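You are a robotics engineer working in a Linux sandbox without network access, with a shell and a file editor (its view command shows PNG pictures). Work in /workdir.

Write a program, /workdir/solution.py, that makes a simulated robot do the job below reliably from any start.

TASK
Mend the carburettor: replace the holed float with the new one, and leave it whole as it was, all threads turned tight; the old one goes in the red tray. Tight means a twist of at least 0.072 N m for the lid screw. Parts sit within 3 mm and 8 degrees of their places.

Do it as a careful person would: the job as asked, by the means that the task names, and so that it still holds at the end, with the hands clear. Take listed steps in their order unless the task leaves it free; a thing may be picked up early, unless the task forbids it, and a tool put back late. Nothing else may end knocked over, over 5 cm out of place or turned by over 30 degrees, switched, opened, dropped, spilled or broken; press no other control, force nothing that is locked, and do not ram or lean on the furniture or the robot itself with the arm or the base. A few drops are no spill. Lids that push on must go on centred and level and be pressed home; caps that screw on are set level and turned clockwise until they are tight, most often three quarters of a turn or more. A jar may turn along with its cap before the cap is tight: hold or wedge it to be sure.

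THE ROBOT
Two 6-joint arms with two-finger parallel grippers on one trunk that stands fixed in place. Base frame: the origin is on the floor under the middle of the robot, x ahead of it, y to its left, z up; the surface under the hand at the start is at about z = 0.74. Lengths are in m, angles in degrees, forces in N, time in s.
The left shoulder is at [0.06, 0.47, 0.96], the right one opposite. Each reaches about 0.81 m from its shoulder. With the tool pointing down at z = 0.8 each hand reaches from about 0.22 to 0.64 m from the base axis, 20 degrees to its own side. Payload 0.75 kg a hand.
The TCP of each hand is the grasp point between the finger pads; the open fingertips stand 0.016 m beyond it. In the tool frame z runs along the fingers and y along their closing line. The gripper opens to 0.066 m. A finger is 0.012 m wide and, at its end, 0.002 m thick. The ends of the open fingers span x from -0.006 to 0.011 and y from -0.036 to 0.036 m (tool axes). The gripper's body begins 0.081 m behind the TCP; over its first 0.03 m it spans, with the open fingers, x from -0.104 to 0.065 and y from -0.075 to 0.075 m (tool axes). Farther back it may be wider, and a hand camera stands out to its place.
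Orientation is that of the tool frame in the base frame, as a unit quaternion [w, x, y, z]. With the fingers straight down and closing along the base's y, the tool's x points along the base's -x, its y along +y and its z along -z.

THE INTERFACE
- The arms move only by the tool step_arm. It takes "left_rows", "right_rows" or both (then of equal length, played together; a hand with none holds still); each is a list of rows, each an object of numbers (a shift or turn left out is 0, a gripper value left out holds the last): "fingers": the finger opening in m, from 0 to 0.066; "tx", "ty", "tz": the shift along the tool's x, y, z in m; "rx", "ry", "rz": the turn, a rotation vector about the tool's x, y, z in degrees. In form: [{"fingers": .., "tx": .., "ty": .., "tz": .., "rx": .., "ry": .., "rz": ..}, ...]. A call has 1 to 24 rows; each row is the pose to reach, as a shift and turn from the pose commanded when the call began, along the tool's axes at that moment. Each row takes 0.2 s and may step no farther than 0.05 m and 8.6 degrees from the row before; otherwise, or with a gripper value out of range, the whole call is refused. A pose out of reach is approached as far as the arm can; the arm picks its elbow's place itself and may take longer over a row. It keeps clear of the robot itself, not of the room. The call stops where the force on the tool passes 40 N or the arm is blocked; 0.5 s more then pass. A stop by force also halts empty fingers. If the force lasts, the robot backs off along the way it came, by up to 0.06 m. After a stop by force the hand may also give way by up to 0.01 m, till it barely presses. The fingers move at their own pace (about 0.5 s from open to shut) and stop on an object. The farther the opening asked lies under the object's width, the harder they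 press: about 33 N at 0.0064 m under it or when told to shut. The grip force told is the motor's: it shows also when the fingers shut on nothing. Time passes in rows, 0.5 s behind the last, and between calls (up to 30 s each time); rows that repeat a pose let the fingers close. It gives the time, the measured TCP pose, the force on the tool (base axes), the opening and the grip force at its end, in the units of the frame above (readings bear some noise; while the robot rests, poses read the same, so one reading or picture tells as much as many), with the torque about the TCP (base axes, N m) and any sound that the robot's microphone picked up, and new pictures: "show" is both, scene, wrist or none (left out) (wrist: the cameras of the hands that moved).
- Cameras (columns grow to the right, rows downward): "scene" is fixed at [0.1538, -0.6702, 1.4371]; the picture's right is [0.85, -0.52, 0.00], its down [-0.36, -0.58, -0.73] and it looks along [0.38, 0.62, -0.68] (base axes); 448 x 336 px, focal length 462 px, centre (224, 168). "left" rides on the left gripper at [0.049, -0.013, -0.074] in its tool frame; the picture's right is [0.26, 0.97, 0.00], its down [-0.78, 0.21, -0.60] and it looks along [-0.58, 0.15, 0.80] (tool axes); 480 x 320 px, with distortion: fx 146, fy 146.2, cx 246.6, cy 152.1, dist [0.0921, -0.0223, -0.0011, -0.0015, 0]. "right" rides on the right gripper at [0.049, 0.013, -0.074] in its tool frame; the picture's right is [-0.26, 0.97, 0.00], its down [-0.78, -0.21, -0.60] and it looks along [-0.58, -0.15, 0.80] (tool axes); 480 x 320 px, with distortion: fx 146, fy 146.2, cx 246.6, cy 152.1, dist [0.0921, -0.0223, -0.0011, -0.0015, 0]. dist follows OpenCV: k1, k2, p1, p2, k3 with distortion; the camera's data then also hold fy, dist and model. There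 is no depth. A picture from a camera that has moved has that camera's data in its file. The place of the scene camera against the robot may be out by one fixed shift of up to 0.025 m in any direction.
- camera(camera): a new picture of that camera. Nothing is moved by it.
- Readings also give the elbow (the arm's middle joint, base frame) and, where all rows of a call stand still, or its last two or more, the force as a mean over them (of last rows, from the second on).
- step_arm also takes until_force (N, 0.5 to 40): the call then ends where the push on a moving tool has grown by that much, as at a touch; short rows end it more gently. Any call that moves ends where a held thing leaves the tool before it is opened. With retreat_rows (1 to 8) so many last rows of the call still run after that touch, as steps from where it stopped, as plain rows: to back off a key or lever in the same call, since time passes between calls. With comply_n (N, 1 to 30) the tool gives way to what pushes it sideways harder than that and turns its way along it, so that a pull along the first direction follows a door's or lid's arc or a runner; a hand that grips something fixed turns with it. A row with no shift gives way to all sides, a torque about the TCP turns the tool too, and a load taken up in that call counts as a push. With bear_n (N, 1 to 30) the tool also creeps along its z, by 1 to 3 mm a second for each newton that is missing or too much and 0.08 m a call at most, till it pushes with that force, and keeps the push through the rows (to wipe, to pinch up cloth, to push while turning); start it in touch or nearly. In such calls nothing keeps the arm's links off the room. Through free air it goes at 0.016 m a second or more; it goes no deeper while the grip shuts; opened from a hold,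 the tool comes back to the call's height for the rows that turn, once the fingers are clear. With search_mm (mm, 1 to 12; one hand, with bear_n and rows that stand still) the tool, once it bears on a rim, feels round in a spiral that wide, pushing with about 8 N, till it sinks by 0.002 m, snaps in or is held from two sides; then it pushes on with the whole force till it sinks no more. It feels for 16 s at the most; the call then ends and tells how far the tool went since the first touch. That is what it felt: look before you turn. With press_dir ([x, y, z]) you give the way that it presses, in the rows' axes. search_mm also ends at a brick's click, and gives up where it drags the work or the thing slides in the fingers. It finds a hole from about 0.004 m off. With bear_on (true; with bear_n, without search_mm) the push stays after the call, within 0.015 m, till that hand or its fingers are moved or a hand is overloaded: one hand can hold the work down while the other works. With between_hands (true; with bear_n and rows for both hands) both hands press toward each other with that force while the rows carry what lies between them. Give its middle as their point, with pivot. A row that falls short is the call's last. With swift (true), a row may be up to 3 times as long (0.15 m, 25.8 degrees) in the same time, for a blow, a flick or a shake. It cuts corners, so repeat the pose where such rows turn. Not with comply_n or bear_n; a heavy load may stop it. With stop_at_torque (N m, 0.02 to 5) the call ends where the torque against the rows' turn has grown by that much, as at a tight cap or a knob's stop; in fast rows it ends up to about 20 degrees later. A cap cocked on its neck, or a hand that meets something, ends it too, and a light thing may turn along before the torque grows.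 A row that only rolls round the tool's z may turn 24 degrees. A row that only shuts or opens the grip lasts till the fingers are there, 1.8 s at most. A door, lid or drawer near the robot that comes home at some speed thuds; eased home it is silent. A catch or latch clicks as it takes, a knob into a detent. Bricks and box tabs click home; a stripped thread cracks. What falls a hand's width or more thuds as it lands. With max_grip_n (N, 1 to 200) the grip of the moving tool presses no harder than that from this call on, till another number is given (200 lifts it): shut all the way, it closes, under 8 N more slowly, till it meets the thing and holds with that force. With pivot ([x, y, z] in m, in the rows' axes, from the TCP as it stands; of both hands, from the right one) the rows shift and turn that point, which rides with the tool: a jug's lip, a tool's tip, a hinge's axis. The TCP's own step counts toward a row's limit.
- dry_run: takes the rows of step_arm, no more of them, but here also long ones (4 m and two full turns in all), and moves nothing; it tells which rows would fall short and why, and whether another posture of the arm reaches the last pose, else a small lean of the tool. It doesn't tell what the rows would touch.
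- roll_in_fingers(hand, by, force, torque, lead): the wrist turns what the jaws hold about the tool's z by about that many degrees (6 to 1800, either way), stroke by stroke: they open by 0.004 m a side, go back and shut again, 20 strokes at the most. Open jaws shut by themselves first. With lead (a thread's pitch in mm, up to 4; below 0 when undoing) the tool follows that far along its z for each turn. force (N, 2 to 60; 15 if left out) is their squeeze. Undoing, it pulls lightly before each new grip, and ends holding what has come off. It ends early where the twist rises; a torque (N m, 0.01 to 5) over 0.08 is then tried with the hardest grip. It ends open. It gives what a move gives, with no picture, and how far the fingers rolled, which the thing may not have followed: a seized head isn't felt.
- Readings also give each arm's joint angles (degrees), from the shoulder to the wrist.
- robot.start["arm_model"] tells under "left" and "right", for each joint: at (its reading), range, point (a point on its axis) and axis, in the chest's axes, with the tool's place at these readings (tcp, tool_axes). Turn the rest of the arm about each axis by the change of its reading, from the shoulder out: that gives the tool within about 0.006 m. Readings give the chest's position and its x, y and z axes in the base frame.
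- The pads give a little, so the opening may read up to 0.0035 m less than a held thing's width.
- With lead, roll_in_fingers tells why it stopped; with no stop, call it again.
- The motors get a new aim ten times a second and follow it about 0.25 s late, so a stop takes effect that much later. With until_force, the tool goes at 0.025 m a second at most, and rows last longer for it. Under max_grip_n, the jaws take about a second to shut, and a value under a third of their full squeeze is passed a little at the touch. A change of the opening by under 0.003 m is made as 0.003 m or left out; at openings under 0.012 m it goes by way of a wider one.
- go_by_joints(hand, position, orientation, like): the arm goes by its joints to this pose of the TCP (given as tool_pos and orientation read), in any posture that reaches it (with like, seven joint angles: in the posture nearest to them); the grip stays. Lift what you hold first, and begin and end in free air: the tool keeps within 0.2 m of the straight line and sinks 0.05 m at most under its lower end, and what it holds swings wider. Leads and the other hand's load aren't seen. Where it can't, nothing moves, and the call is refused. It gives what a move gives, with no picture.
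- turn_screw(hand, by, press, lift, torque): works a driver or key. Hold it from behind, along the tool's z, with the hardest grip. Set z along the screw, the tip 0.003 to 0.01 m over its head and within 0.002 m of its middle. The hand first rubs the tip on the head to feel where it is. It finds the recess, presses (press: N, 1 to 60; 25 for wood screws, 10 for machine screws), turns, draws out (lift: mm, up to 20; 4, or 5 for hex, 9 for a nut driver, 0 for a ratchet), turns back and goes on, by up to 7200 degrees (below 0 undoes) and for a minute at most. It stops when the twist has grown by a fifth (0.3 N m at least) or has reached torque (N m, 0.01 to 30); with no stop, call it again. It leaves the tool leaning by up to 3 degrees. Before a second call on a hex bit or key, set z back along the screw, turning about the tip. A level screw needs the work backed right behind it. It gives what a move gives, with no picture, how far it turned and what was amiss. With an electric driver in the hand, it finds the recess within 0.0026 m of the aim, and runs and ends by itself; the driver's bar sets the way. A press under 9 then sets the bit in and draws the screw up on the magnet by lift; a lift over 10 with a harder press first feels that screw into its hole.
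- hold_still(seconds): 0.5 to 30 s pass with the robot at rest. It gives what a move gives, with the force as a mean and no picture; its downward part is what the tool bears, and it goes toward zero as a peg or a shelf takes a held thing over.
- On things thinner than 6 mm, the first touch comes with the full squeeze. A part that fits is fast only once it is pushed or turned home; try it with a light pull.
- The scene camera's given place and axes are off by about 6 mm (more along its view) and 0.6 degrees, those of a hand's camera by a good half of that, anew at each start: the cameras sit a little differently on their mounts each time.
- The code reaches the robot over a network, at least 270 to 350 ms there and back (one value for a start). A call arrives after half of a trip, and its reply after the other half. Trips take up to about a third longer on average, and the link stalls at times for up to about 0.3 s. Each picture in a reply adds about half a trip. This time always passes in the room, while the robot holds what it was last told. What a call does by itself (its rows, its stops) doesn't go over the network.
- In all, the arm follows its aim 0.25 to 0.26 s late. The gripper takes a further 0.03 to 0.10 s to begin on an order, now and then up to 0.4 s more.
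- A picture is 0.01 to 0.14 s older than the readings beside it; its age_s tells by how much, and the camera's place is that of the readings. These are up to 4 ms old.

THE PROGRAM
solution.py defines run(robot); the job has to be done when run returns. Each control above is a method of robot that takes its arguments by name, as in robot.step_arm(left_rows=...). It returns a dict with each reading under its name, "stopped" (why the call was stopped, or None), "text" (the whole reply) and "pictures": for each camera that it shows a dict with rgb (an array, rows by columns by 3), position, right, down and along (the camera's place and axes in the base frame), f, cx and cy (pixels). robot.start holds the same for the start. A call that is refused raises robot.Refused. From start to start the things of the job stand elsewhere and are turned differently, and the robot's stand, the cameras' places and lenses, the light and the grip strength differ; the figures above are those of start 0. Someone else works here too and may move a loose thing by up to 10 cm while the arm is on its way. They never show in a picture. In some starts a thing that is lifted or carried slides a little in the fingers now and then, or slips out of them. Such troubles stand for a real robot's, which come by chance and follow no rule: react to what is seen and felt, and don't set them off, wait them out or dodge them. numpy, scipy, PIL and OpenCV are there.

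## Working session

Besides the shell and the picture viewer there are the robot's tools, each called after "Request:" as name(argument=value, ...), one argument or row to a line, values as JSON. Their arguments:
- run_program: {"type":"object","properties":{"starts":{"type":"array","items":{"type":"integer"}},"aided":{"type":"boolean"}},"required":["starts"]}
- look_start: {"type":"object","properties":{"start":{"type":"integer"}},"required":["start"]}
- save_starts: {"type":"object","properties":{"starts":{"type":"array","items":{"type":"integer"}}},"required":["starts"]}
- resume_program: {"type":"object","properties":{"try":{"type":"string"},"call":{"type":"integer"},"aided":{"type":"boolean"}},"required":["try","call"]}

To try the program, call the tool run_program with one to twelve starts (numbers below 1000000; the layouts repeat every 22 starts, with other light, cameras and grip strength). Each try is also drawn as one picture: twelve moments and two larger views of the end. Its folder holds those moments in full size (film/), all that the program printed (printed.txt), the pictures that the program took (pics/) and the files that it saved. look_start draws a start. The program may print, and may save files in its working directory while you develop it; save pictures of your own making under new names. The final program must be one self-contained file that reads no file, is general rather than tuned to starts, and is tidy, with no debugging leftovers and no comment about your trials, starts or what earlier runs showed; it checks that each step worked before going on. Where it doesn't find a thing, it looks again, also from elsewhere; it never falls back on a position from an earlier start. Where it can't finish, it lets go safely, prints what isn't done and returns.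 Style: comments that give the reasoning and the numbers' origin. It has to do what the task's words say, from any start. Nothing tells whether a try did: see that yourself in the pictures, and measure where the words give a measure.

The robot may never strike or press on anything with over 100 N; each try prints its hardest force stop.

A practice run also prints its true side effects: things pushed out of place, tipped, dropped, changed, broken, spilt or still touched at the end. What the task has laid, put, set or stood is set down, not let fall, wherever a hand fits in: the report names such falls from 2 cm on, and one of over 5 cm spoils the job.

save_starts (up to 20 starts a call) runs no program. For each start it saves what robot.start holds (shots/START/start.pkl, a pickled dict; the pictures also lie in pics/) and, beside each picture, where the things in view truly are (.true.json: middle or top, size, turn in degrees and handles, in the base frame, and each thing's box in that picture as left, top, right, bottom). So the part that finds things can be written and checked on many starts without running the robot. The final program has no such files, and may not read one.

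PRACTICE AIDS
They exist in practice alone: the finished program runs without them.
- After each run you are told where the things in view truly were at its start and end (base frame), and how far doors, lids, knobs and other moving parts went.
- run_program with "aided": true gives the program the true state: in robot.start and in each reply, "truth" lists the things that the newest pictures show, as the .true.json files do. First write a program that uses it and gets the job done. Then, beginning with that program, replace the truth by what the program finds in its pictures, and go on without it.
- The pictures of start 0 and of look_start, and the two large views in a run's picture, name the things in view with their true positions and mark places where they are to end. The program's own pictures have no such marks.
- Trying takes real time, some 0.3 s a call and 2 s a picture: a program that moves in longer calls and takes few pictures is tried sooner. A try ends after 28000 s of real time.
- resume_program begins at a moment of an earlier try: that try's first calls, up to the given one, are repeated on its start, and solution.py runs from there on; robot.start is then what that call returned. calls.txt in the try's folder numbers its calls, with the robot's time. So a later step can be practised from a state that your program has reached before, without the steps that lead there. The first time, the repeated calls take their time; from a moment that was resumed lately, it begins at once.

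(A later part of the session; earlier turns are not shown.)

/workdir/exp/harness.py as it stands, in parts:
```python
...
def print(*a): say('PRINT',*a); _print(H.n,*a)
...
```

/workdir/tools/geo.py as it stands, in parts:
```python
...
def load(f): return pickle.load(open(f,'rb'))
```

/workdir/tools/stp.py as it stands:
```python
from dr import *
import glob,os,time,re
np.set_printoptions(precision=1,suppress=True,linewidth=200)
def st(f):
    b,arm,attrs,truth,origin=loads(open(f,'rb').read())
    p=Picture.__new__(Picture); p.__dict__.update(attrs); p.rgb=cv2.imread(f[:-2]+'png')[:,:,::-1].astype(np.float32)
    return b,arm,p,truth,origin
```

```bash
cd /workdir && cat src/b_vision.py; cat exp/harness.py; cat tools/mk.py; cat exp/n2.py
```

```text
# ------------------------------------------------------------------ pictures

# Typical colours as (log red/green, log blue/green). Only differences between
# them are used, so brightness and a camera's colour cast drop out.
CHROMA = {
    "bench": (-0.17, -0.12), "blue": (-0.25, 0.30), "grey": (0.0, 0.03),
    "brass": (0.20, -0.85), "red": (1.00, -0.10), "wood": (0.17, -0.22),
}


def chroma(rgb):
    logs = np.log(rgb + 10.0)  # the offset keeps the grain of dark pixels small
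    return np.stack([logs[..., 0] - logs[..., 1], logs[..., 2] - logs[..., 1]], -1)


class Picture:
    """One picture with its lens, and the camera's place by the readings."""

    def __init__(self, data):
        self.rgb = np.asarray(data["rgb"], np.float32)
        self.focal = np.array([data["f"], data.get("fy", data["f"])], float)
        self.centre = np.array([data["cx"], data["cy"]], float)
        self.dist = np.array(data.get("dist", np.zeros(5)), float)
        self.size = np.array(self.rgb.shape[1::-1])
        u, _, vt = np.linalg.svd(np.stack([data["right"], data["down"], data["along"]], 1))
        self.read = pose(u @ vt, data["position"])

    def project(self, points):
        """Pixels of points given in the camera's frame."""
        depth = np.maximum(points[..., 2], 1e-4)
        x, y = points[..., 0] / depth, points[..., 1] / depth
        k1, k2, p1, p2, k3 = self.dist
        r2 = np.minimum(x * x + y * y, 4.0)  # the lens formula folds back beyond
        gain = 1 + r2 * (k1 + r2 * (k2 + r2 * k3))
        bent = [x * gain + 2 * p1 * x * y + p2 * (r2 + 2 * x * x),
                y * gain + 2 * p2 * x * y + p1 * (r2 + 2 * y * y)]
        return np.stack(bent, -1) * self.focal + self.centre

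    def rays(self, pixels):
        """Directions (with z = 1) of pixels in the camera's frame."""
        pixels = np.asarray(pixels, float)
        rays = np.concatenate([(pixels - self.centre) / self.focal, np.ones(pixels.shape[:-1] + (1,))], -1)
        for _ in range(8):
            rays[..., :2] += 0.9 * (pixels - self.project(rays)) / self.focal
        return rays

    def shows(self, pixels, margin=3):
        return np.all((pixels > margin) & (pixels < self.size - 1 - margin), -1)

    def sample(self, pixels, image=None):
        """Values at a two-dimensional array of pixels."""
        pixels = pixels.astype(np.float32)
        image = self.rgb if image is None else image
        return cv2.remap(image, pixels[..., 0], pixels[..., 1], cv2.INTER_LINEAR,
                         borderMode=cv2.BORDER_REPLICATE)

    def profiles(self, pixels, normals, offsets):
        """Colours across an edge, averaged over three pixels along it."""
        line = pixels[:, None] + normals[:, None] * offsets[None, :, None]
        along = (normals[:, ::-1] * (1, -1))[:, None]
        return sum(self.sample(line + k * along) for k in (-1, 0, 1)) / 3


class Solid:
    """A convex piece of a thing, in the thing's frame.

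    Its colour is a key of CHROMA, or None where it only hides what is behind.
    """

    def __init__(self, points, colour=None, outline=True):
        self.points = np.asarray(points, float) * MM
        self.colour = colour
        self.outline = outline and colour is not None
        self.planes = np.unique(ConvexHull(self.points).equations.round(7), axis=0)

    def depth(self, origin, rays):
        """How far along each ray the solid begins; infinite where it is missed."""
        slope = rays @ self.planes[:, :3].T
        room = -(self.planes[:, :3] @ origin + self.planes[:, 3])
        reach = room / np.where(np.abs(slope) < 1e-12, 1e-12, slope)
        enter = np.where(slope < 0, reach, 0.0).max(1)
        leave = np.where(slope >= 0, reach, np.inf).min(1)
        return np.where(enter < leave, enter, np.inf)


def ring(radius, z, x=0.0, y=0.0, sides=32, phase=0.0):
    a = np.radians(phase) + np.arange(sides) * 2 * np.pi / sides
    return np.c_[x + radius * np.cos(a), y + radius * np.sin(a), np.full(sides, float(z))]


def drum(radius, low, high, x=0.0, y=0.0, sides=32, phase=0.0):
    return np.vstack([ring(radius, z, x, y, sides, phase) for z in (low, high)])


def box(xs, ys, zs):
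    return np.array([(x, y, z) for x in xs for y in ys for z in zs], float)


def first_hits(rays, solids):
    """Index of the solid that each ray meets first, or -1. Solids: (solid, pose in camera)."""
    depths = [solid.depth(inverse(T)[:3, 3], rays @ T[:3, :3]) for solid, T in solids]
    return np.where(np.isfinite(np.min(depths, 0)), np.argmin(depths, 0), -1), np.min(depths, 0)


def silhouette(picture, solid, T, spacing):
    """Samples on the outline of a solid at pose T: corner pairs, shares between them, normals."""
    points = apply(T, solid.points)
    if points[:, 2].min() < 0.005:
        return np.zeros((0, 2), int), np.zeros(0), np.zeros((0, 2))
    flat = points[:, :2] / points[:, 2:]
    hull = ConvexHull(flat).vertices
    pairs = np.c_[hull, np.roll(hull, -1)]
    lengths = np.linalg.norm(flat[pairs[:, 1]] - flat[pairs[:, 0]], axis=1) * picture.focal[0]
    ends = np.cumsum(lengths)
    at = np.linspace(0, ends[-1], int(np.clip(ends[-1] / spacing, 12, 400)), endpoint=False) + 1e-6
    side = np.searchsorted(ends, at)
    pairs, share = pairs[side], 1 - (ends[side] - at) / lengths[side]
    a, b = points[pairs[:, 0]], points[pairs[:, 1]]
    spot = a + (b - a) * share[:, None]
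    along = unit(picture.project(spot + 1e-5 * unit(b - a)) - picture.project(spot))
    return pairs, share, along[:, ::-1] * (1, -1)


def on_solid(solid, pairs, share):
    a, b = solid.points[pairs[:, 0]], solid.points[pairs[:, 1]]
    return a + (b - a) * share[:, None]


def peak_offsets(curves, index, step):
    """Where between the samples the peak at each index lies, by a parabola."""
    rows = np.arange(len(index))
    a, b, c = curves[rows, index - 1], curves[rows, index], curves[rows, index + 1]
    return step * np.clip(0.5 * (a - c) / np.minimum(a - 2 * b + c, -1e-9), -1, 1)


def find_edges(picture, pixels, normals, contrast, reach):
    """Offsets along the normals to where the colour changes by about `contrast`.

    Chroma picks the right edge, since shadows and highlights hardly show in it.
    Blur biases chroma toward the darker side, so the exact place is then taken
    from the plain colours, which blur mixes evenly.
    """
    offsets = np.arange(-reach - 4, reach + 4.01, 0.5)
    colours = picture.profiles(pixels, normals, offsets)
    size = np.linalg.norm(contrast, axis=1)
    inner = (chroma(colours) * (contrast / size[:, None] ** 2)[:, None]).sum(2)
    inner = cv2.blur(inner, (3, 1))
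    drop = np.zeros_like(inner)
    drop[:, 3:-3] = inner[:, :-6] - inner[:, 6:]
    liking = np.where(np.abs(offsets) <= reach, 1 - 0.4 * (offsets / reach) ** 2, 0)
    index = np.argmax(np.maximum(drop, 0) * liking + 1e-9 * liking, 1)
    rows = np.arange(len(index))
    found = drop[rows, index] > 0.22
    step = unit(colours[rows, index - 4] - colours[rows, index + 4])
    mixed = (colours * step[:, None]).sum(2)
    fall = np.zeros_like(mixed)
    fall[:, 2:-2] = mixed[:, :-4] - mixed[:, 4:]
    near = np.abs(offsets[None] - offsets[index][:, None]) <= 1.01
    index = np.argmax(np.where(near, fall, -np.inf), 1)
    return offsets[index] + peak_offsets(fall, index, 0.5), found


def outline_points(picture, solids, count, reach, spacing=3.0):
    """Match the outlines of the first `count` solids with edges in the picture.

    Only stretches count that are in sight and stand against another colour.
    Returns, for each such sample, its solid, corner pair and share, the pixel
    of the matching edge, the normal there, and whether an edge was found.
    """
    parts = []
    for k, (solid, T) in enumerate(solids[:count]):
        if solid.outline:
            pairs, share, normals = silhouette(picture, solid, T, spacing)
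            parts.append((np.full(len(share), k), pairs, share, normals, apply(T, on_solid(solid, pairs, share))))
    owner, pairs, share, normals, points = (np.concatenate(column) for column in zip(*parts))
    pixels = picture.project(points)
    colours = np.array([CHROMA.get(solid.colour, (np.nan, np.nan)) for solid, _ in solids] + [CHROMA["bench"]])
    good = picture.shows(pixels, 5)
    if good.any():
        inside, _ = first_hits(picture.rays(pixels - 0.7 * normals), solids)
        deeper, _ = first_hits(picture.rays(pixels - 2.0 * normals), solids)
        outside, behind = first_hits(picture.rays(pixels + 0.7 * normals), solids)
        farther, _ = first_hits(picture.rays(pixels + 2.5 * normals), solids)
        contrast = colours[owner] - colours[outside]
        good &= (inside == owner) & (behind > points[:, 2] - 0.002) & (np.linalg.norm(contrast, axis=1) > 0.1)
        good &= np.all(colours[deeper] == colours[owner], 1) & np.all(colours[farther] == colours[outside], 1)
    owner, pairs, share, normals, pixels = (a[good] for a in (owner, pairs, share, normals, pixels))
    if not good.any():
        return owner, pairs, share, pixels, normals, np.zeros(0, bool)
    offsets, found = find_edges(picture, pixels, normals, contrast[good], reach)
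    return owner, pairs, share, pixels + normals * offsets[:, None], normals, found


class Fit:
    """Outcome of laying a model on a picture."""

    def __init__(self, values, information, pull, matched, seen):
        self.values = values            # the fitted unknowns
        self.information = information  # what the edges alone tell of them ...
        self.pull = pull                # ... as normal equations about `values`
        self.matched = matched          # outline samples with an edge within a pixel
        self.seen = seen                # outline samples in sight
        self.share = matched / max(seen, 1)


def robust_steps(misses, values, prior, scale, steps=4):
    """Gauss-Newton steps on pixel misses, with Cauchy weights against wrong matches."""
    for _ in range(steps):
        miss = misses(values)
        slopes = np.array([(misses(values + 1e-6 * e) - miss) / 1e-6 for e in np.eye(len(values))]).T
        # Neighbouring samples err alike, so about four of them count as one.
        weighted = slopes.T / (4 * (scale ** 2 + miss ** 2))
        information, pull = weighted @ slopes, -weighted @ miss
        step = np.linalg.solve(information + prior, pull - prior @ values)
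        values = values + step
    return values, information, pull - information @ step


def fit_model(picture, solids, place, spread, others=(), reaches=(4, 3, 2), spacing=3.0):
    """Fit the unknowns of place(unknowns), the pose of `solids` in the camera's frame.

    The unknowns are expected about zero with covariance (or deviations) `spread`.
    `others` are solids with known poses that hide the model or stand behind it.
    """
    spread = np.asarray(spread, float)
    prior = np.linalg.inv(spread if spread.ndim == 2 else np.diag(spread ** 2))
    values = np.zeros(len(prior))
    for reach in reaches:
        scene = [(solid, place(values)) for solid in solids] + list(others)
        owner, pairs, share, edges, normals, found = outline_points(picture, scene, len(solids), reach, spacing)
        if found.sum() < 5:
            return Fit(values, np.zeros_like(prior), np.zeros_like(values), 0, len(found))
        points = np.zeros((len(owner), 3))
        for k in set(owner):
            points[owner == k] = on_solid(solids[k], pairs[owner == k], share[owner == k])

        def misses(v):
            return ((picture.project(apply(place(v), points)) - edges) * normals).sum(1)[found]

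        values, information, pull = robust_steps(misses, values, prior, max(0.4, reach / 5))
    return Fit(values, information, pull, int((np.abs(misses(values)) < 1).sum()), len(found))


def colour_names(picture, camera):
    """For each pixel, the key of CHROMA that it comes nearest to.

    The colour cast is taken from the bench, which fills most of the view under the camera.
    """
    shades = chroma(cv2.GaussianBlur(picture.rgb, (0, 0), 0.7))
    steps = np.arange(-0.25, 0.25, 0.01)
    ground = np.stack(np.meshgrid(steps, steps, [0.0]), -1).reshape(-1, 3) + np.r_[camera[:2, 3], 0]
    pixels = picture.project(apply(inverse(camera), ground))
    samples = picture.sample(pixels[None], shades)[0][picture.shows(pixels)]
    samples = samples[samples.sum(1) < -0.08]  # greenish ones only
    bench = np.array(CHROMA["bench"])
    for radius in (0.2, 0.12, 0.07, 0.07):
        near = np.linalg.norm(samples - bench, axis=1) < radius
        if near.any():
            bench = np.median(samples[near], 0)
    palette = np.array(list(CHROMA.values())) - CHROMA["bench"] + bench
    return np.array(list(CHROMA))[np.argmin(np.linalg.norm(shades[:, :, None] - palette, axis=3), 2)]


def patches(picture, camera, mask, height, gap=1):
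    """Lay each patch of a mask on a level plane: gives its pose (x along it), length and width.

    Patches less than `gap` pixels apart count as one.
    """
    mask = cv2.morphologyEx(mask.astype(np.uint8), cv2.MORPH_OPEN, np.ones((3, 3), np.uint8))
    count, index = cv2.connectedComponents(cv2.dilate(mask, np.ones((gap, gap), np.uint8)))
    for k in range(1, count):
        rays = picture.rays(np.argwhere((index == k) & (mask > 0))[:, ::-1]) @ camera[:3, :3].T
        if len(rays) >= 15 and unit(rays)[:, 2].max() < -0.15:
            points = camera[:3, 3] + rays * (height - camera[2, 3]) / rays[:, 2:]
            (x, y), (length, width), yaw = cv2.minAreaRect(points[:, :2].astype(np.float32))
            if width > length:
                length, width, yaw = width, length, yaw + 90
            yield shift(x, y) @ turn("z", yaw), length, width


def colour_share(picture, names, solids, count):
    """How much of what should be in sight of the first `count` solids has their colour."""
    points = np.vstack([apply(T, s.points.mean(0) + share * (s.points - s.points.mean(0)))
                        for s, T in solids[:count] for share in (0.4, 0.8)])
    pixels = picture.project(points)
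    pixels = pixels[picture.shows(pixels) & (points[:, 2] > 0)]
    if len(pixels) == 0:
        return 0.0
    owner, _ = first_hits(picture.rays(pixels), solids)
    own = (owner >= 0) & (owner < count)
    columns, rows = pixels[own].round().astype(int).T
    return np.sum(names[rows, columns] == [solids[k][0].colour for k in owner[own]]) / max(own.sum(), 1)


# ======================= development harness (not part of the final program)
import pickle, io, base64, zlib, functools, traceback
np.set_printoptions(precision=1, suppress=True, linewidth=220)
class H: truth=[]; n=0; time=0; origin=None; pics=0; job=None; depth=0
class Counted:
    def __init__(s,robot): s.__dict__['r']=robot
    def __getattr__(s,k):
        v=getattr(s.r,k)
        if k in('start','Refused'): return v
        def f(**a):
            H.n+=1; r=v(**a); H.time=r.get('time',H.time); H.reply=r
            if r.get('truth') and k=='camera': H.truth=r['truth']
            if k!='camera' and (r.get('sound') or (r.get('stopped') and 'until_force' not in a)): say('!!',r.get('sound'),r.get('stopped'))
            return r
        return f
_print=print
def say(*a):
    with open('log.txt','a') as f: _print(f'{H.n:4d} {H.time:6.0f} '+' '*H.depth,*a,file=f)
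    if a[0] in('DONE','FAILED','!!'): _print(H.n,*a)
def print(*a): say('PRINT',*a); _print(H.n,*a)
def mm(T): return (T[:3,3]*1000).round(1)
def show(T): return f"{mm(T)} yaw {yaw_of(T@DOWN):.0f} lean {tilt_of(T@DOWN):.1f}"
TN={'lid':'float chamber lid','holed float':'holed float','new float':'new float','screw block':'screw block','red tray':'red tray','left screw':'lid screw','right screw':'lid screw'}
MID={'lid':17,'holed float':26,'new float':26,'screw block':6,'red tray':11,'left screw':-2.7,'right screw':-2.7}
def vs(thing,T):
    if T is None: return 'None'
    c=apply(T,(0,0,MID[thing.name]*MM))*1000
    s=f'{thing.name} est {c} y{yaw_of(T):.0f} t{tilt_of(T):.0f}'
    ts=[t for t in H.truth if t['name']==TN[thing.name] and 'centre' in t]
    if ts and H.origin is not None:
        t=min(ts,key=lambda t:np.linalg.norm((np.array(t['centre'])-H.origin)*1000-c))
        s+=f" ERR {c-(np.array(t['centre'])-H.origin)*1000} true y{t['yaw']:.0f} t{t['tilt']}"
    return s
def after(cls,name,f):
    g=getattr(cls,name)
    @functools.wraps(g)
    def w(*a,**k):
        r=g(*a,**k); f(r,*a,**k); return r
    setattr(cls,name,w)
def traced(cls,name):
    g=getattr(cls,name)
    @functools.wraps(g)
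    def w(s,*a,**k):
        say('>',name,*[getattr(x,'name',getattr(x,'hand',x if isinstance(x,(int,float)) else '')) for x in a]); H.depth+=1
        try: return g(s,*a,**k)
        finally: H.depth-=1
    setattr(cls,name,w)
_look=Arm.look
def look(arm):
    p=_look(arm); p.before=arm.tool(); p.n=H.n
    cv2.imwrite(f'p{H.n:04d}.png',p.rgb[:,:,::-1].astype(np.uint8))
    if H.origin is None:
        for t in H.truth:
            if t['name']=='float chamber lid' and 'centre' in t: H.origin=np.r_[t['centre'][:2],.74]
    return p
Arm.look=look
def dumps(obj):
    class P(pickle.Pickler):
        def persistent_id(s,o):
            if isinstance(o,Counted): return 'robot'
            if isinstance(o,type) and globals().get(o.__name__) is o: return o.__name__
    b=io.BytesIO(); P(b).dump(obj); return zlib.compress(b.getvalue())
def loads(b,robot=None):
    class U(pickle.Unpickler):
        def persistent_load(s,i): return robot if i=='robot' else globals()[i]
    return U(io.BytesIO(zlib.decompress(b))).load()
def on_locate(f,b,arm,p,reaches): p.fit=f
after(Bench,'locate',on_locate)
def on_look(p,b,arm):
    say('look',arm.hand[0],show(arm.tool()),f'{p.fit.matched}/{p.fit.seen}',p.located,'corr',(arm.tool()-p.before)[:3,3]*1000,round(angle_of(inverse(p.before)@arm.tool()),1))
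    open(f'p{H.n:04d}.st','wb').write(dumps((b,arm,{k:v for k,v in p.__dict__.items() if k not in('rgb','names','fit')},H.truth,H.origin)))
after(Bench,'look',on_look)
after(Bench,'find_carburettor',lambda r,b,arm:say('carb',r,arm.hand,(arm.origin-arm.error[6:9])*1000,arm.error[:6]))
after(Bench,'spot',lambda r,b,arm,p,t:say('spot',r,vs(t,t.pose) if r else t.name))
after(Bench,'fit_hold',lambda r,b,arm,p:say('hold',r,apply(arm.held.hold,(0,0,arm.held.grip_height))*1000,vs(arm.held,arm.tool()@arm.held.hold)))
after(Bench,'fit_screw_hold',lambda r,b,arm,p:say('hold',apply(arm.held.hold,(0,0,.0017))*1000,vs(arm.held,arm.tool()@arm.held.hold)))
after(Bench,'spot_screw',lambda r,b,arm,p,s:say('screw',r,apply(inverse(arm.tool())@s.pose,(0,0,.0017))*1000,vs(s,s.pose)))
after(Bench,'spot_lid_hole',lambda r,b,arm,p,s:say('mouth',mm(r),vs(b.lid,b.lid.pose)[-40:],round(yaw_of(b.lid.pose),1)))
def on_lift(r,b,arm,p,h):
    s=b.screws[int(h[1,3]>0)]; say('lift',None if r is None else round(r*1000,1),'expected',round(s.lift*1000,1),vs(s,h@shift(z=r or 0)))
after(Bench,'head_lift',on_lift)
after(Bench,'check_lid',lambda r,b,arm:say('lid check',r,vs(b.lid,b.lid.pose)))
after(Job,'straddle',lambda r,j,arm,s,h:say('straddle',r,(apply(arm.tool(),s.pad)-h[:3,3])*1000))
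def on_sw(r,j,arm,s,deg,f,pace=20.):
    off=(apply(arm.tool(),s.pad)-j.bench.lid_hole(s)[:3,3])*1000; t=tilt_of(arm.tool()@DOWN)
    H.sw.append(np.r_[f>0,np.linalg.norm(off[:2]),off[2],t,r])
    if VERB or not r and f: say('sw',r,round(deg),off,round(t,1),arm.opening)
H.sw=[]
after(Job,'swivel',on_sw)
def sw_stats():
    a=np.array(H.sw); H.sw=[]
    for o in (1,0):
        b=a[a[:,0]==o] if len(a) else []
        if len(b): say('   sw','open' if o else 'shut',len(b),'ok',int(b[:,4].sum()),'xy',np.percentile(b[:,1],[50,90]),'z',np.percentile(b[:,2],[0,50,90,100]),'tilt',np.percentile(b[:,3],[50,100]))
VERB=0
def on_wind(r,j,arm,s,sense,n,pace=20):
    if H.origin is not None and (pace<20 or n==8):
        arm.robot.camera(camera=arm.hand); say('  wound',round(arm.grip,1),vs(s,j.bench.lid_hole(s)))
after(Job,'wind',on_wind)
after(Bench,'free_spot',lambda r,b,t,a:say('free',None if r is None else mm(r)))
after(Job,'lower',lambda r,j,arm,T:say('lowered',round(r*1000,1),'miss',arm.miss(T)[3:]*1000,'fz',arm.force[2]))
after(Job,'grip',lambda r,j,arm,t,T:say('grip',arm.opening,arm.grip,show(arm.tool()),apply(t.hold,(0,0,t.grip_height))*1000))
after(Job,'draw_out',lambda r,j,arm,s:say('draw',r,arm.opening,show(arm.tool())))
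_fm=fit_mount
def fit_mount(n,s):
    r=_fm(n,s); say('mount',(r[0]-n)[:3,3]*1000,round(r[1],2)); return r
for n in 'use park calibrate pick set_down set_aside put_in_tray fit_in move_aside plant fetch wind release free_hand'.split():
    if n!='use': traced(Job,n)
traced(Bench,'search')
_settle=Arm.settle
def settle(arm,T,*a,**k):
    n=H.n; r=_settle(arm,T,*a,**k)
    if not r: say('unsettled',H.n-n,arm.miss(T)[3:]*1000,np.degrees(arm.miss(T)[:3]))
    return r
Arm.settle=settle
_move=Arm.move
def move(arm,T,fingers=None,pace=.025,**k):
    before=arm.tool(); r=_move(arm,T,fingers,pace,**k)
    if arm.held is not None and isinstance(arm.held,Screw) and pace==.002 and arm.held.hold is not None:
        tip=lambda T:apply(T@arm.held.hold,(0,0,-.01))*1000
        say('peck from',tip(before)-tip(T),'to',tip(arm.tool())-tip(T))
    return r
Arm.move=move
CP=None; STOP=99
_run=run
def run(robot):
    robot=Counted(robot)
    if CP: job,k0,H.n,H.origin=loads(base64.b64decode(CP),robot)
    else: job,k0=Job(robot),0
    H.job=job
    try:
        for k,step in enumerate(job.steps()):
            if k<k0: continue
            if k>=STOP: return
            open(f'cp{k:02d}_{H.n}.st','wb').write(dumps((job,k,H.n,H.origin)))
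            say('=====',k,step[0]); job.persist(*step[1:]); sw_stats()
        say('DONE')
    except (Failure,robot.Refused) as e:
        say('FAILED',repr(e)); say(traceback.format_exc()[-1500:])
    job.free_hand(); job.park(job.arm)
_drive=Arm.drive
def drive(arm,path,leads,fingers=None,touching=False,**k):
    j,l,b,T=arm.joints,arm.lead.copy(),arm.read,arm.tool()
    r=_drive(arm,path,leads,fingers,touching,**k)
    g=arm.joints
    with open('drives.pkl','ab') as f: pickle.dump(dict(n=H.n,hand=arm.hand,j=j,lead=l,path=np.array(path),leads=np.array(leads),gone=(arm.joints if g is None else g)-j,touch=touching,stop=r['stopped'],held=arm.held and arm.held.name,T0=T,T1=arm.tool(),f=r[arm.hand+'_ft_force'],k=k),f)
    return r
Arm.drive=drive
import sys,glob,base64
s=''.join(open(f).read() for f in sorted(glob.glob('/workdir/src/*.py')))
a=sys.argv[1:]
if a!=['final']:
    s+=open('/workdir/exp/harness.py').read()
    for x in a:
        if x.endswith('.st'): s+=f"CP={base64.b64encode(open(x,'rb').read())!r}\n"
        elif '=' in x: s+=x+'\n'
        else: s+=open(f'/workdir/exp/{x}.py').read()
open('/workdir/solution.py','w').write(s); compile(s,'s','exec')

def run(robot):
    robot=Counted(robot); job=Job(robot); arm=job.arms[0]; job.park(job.arms[1])
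    np.set_printoptions(precision=2,suppress=True,linewidth=250)
    tip=np.array([.003,0,.026])
    k=int(abs(robot.start['right_tool_pos'][2])*1e4)
    def row(T):
        six=as_six(T); return dict(zip(("rx","ry","rz","tx","ty","tz"),map(float,np.r_[np.degrees(six[:3]),six[3:]])))
    for P in (np.array([0.43,-0.012,0.075]),np.array([0.42,-0.07,0.08])):
        at=lambda h: hand_pose(P+(0,0,h),90,0,tip)
        b=turn('z',-arm.bearing(P))[:3,:3]
        def err(h): return b@(apply(arm.tool(),tip)-P-(0,0,h))*1000
        def joints_for(d,use):
            T,S=arm.forward(arm.joints); J=T[:3,:3]@(S[3:]+np.cross(S[:3].T,tip).T)
            c=np.zeros(6); c[use]=np.linalg.solve(J[:,use],d); return c
        def A(): arm.settle(at(.003),.5*MM,1*MM,tries=15); arm.move(at(-.005),pace=.002,touching=True)
        def sh(n,gain=1.0):
            arm.settle(at(.003),.5*MM,1.5*MM,tries=15)
            d=P+(0,0,-.005)-apply(arm.tool(),tip); c=joints_for(d*(gain,gain,1),[1,3,4])
            lead=arm.DEAD_BAND*np.clip(c/.05,-1,1); lead[[0,2]]=arm.lead[[0,2]]*0
            arm.drive([c*(i+1)/n for i in range(n)],[lead]*n,touching=True)
        def E():
            arm.move(arm.within_reach(at(.022),tip),pace=.006); h=.022
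            for g,h2 in ((1,.016),(.5,.011),(.33,.007),(.25,.003),(.2,-.005)):
                d=(P+(0,0,h)-apply(arm.tool(),tip))*g+(0,0,h2-h); h=h2
                d=arm.aim(arm.joints,arm.lead)[:3,:3].T@d
                arm.play([row(shift(*d*s)) for s in (.3,.6,.85,1)])
        def F():
            arm.move(arm.within_reach(at(.022),tip),pace=.006); arm.move(at(.004),pace=.006); arm.move(at(-.005),pace=.002)
        arm.travel(arm.within_reach(at(.04),tip))
        for name,f in (('A',A),('B1',lambda:sh(1)),('B4',lambda:sh(4)),('E',E),('F',F)):
            R=[];n0=H.n
            for k in range(15):
                arm.move(arm.within_reach(at(.035),tip))
                if name not in 'EF': arm.move(at(.012),pace=.006)
                f(); R.append(err(-.005))
            R=np.array(R); say('RES',name,round(arm.joints[2]),H.n-n0,R.round(2).tolist())
```

```bash
cd /workdir && cat tools/ed.py; cat exp/cyc.py; ls runs | tail -30; ls runs/056_start3 | grep cp; grep -h "> fetch\|> plant" runs/055_start2/*.txt runs/055_start19/*.txt | head -20; ./py -c "
import pickle
s=pickle.load(open('shots/0/start.pkl','rb'))
print(s['arm_model']['left']['range'],s['arm_model']['right']['range'])"
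```

```text
def sub(f,a,b):
    f='/workdir/'+f; s=open(f).read(); assert s.count(a)==1,(f,a,s.count(a)); open(f,'w').write(s.replace(a,b))
def between(f,a,b,new):
    f='/workdir/'+f; s=open(f).read(); assert s.count(a)==1,(f,a,s.count(a)); i=s.index(a); j=s.index(b,i) if b else len(s); open(f,'w').write(s[:i]+new+s[j:])
_steps=Job.steps
def steps(j):
    s=_steps(j); right,left=j.bench.screws
    extra=[]
    for k in range(CYC):
        for sc in (left,right): extra+=[('cycle back',j.put_back,sc),('cycle out',j.quick_out,sc)]
    return s[:3]+extra+s[3:]
def quick_out(j,sc):
    arm=j.use(sc.arm)
    if not arm.held:
        for _ in range(4):
            if j.draw_out(arm,sc): break
    j.take_out(sc)
Job.steps=steps; Job.quick_out=quick_out
052_start19
052_start2
052_start7
053_start15
053_start2
053_start4
053_start9
054_start1
054_start19
054_start2
054_start9
055_start1
055_start19
055_start2
055_start9
056_start10
056_start11
056_start13
056_start14
056_start16
056_start3
056_start5
056_start8
057_start3
058_start3
058_start4
058_start5
058_start6
059_start26
059_start4
cp00_0.st
cp01_23.st
cp02_117.st
cp03_261.st
cp04_280.st
cp05_306.st
cp06_366.st
cp07_397.st
cp08_620.st
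cp09_713.st
cp10_796.st
  90    198  > plant right right screw   0.003
 343    728  > fetch left left screw
 360    754  > plant left left screw   0.006
 413    836  > fetch right right screw
 456    893  > plant right right screw   0.006
[[-175.0, 175.0], [-104.0, 70.0], [0.0, 0.0], [2.0, 178.0], [-175.0, 175.0], [-105.0, 126.0], [-175.0, 175.0]] [[-175.0, 175.0], [-104.0, 70.0], [0.0, 0.0], [2.0, 178.0], [-175.0, 175.0], [-105.0, 126.0], [-175.0, 175.0]]
```

```bash
cd /workdir && cat /tmp/a11.py; for r in runs/056_start* runs/055_start*; do echo $r $(ls $r | grep "cp07\|cp08\|cp01\|cp02"); done
```

```text
from stp import *
import sys
def measure(b,arm,p,yaws):
    res=[]
    for y in yaws:
        a=copy.copy(arm); b.lid.pose=SEAT@turn('z',y); b.lid.seated=False
        f0=b.locate(a,p,(4,3,2)); to=inverse(a.camera()); G=b.lid.pose
        fit=fit_model(p,LID,lambda v:to@G@small_move(v),[0.01,0.01,0.15,.7*MM,.7*MM,.3*MM],b.surroundings(a,b.lid),(6,4,3,2))
        res.append((round(yaw_of(G@small_move(fit.values)),1),fit.matched,fit.seen))
    return res
for r in sys.argv[1:]:
    f=f'runs/{r}/log.txt'; f=f if os.path.exists(f) else f'runs/{r}/printed.txt'
    for l in [l for l in open(f) if ' mouth ' in l][:16]:
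        n=int(l.split()[0]); b,arm,p,truth,o=st(f'runs/{r}/p{n:04d}.st')
        t=[t['yaw']+90 for t in truth if t['name']=='float chamber lid'][0]
        print(n,'true',round(t,1),'hole',l.split()[-1],measure(b,arm,p,(-24,-12,0,12,24)))
runs/056_start10 cp01_23.st cp02_121.st cp07_431.st cp08_509.st
runs/056_start11 cp01_23.st cp02_108.st cp07_289.st cp08_325.st
runs/056_start13 cp01_23.st cp02_111.st cp07_286.st cp08_325.st
runs/056_start14 cp01_23.st cp02_114.st cp07_399.st cp08_429.st
runs/056_start16 cp01_25.st cp02_98.st cp07_357.st cp08_398.st
runs/056_start3 cp01_23.st cp02_117.st cp07_397.st cp08_620.st
runs/056_start5 cp01_23.st cp02_101.st cp07_321.st cp08_377.st
runs/056_start8 cp01_23.st cp02_116.st cp07_372.st cp08_410.st
runs/055_start1 cp01_23.st cp02_140.st cp07_372.st cp08_443.st
runs/055_start19 cp01_23.st cp02_110.st cp07_343.st cp08_411.st
runs/055_start2 cp01_27.st
runs/055_start9 cp01_23.st cp02_107.st cp07_332.st cp08_383.st
```

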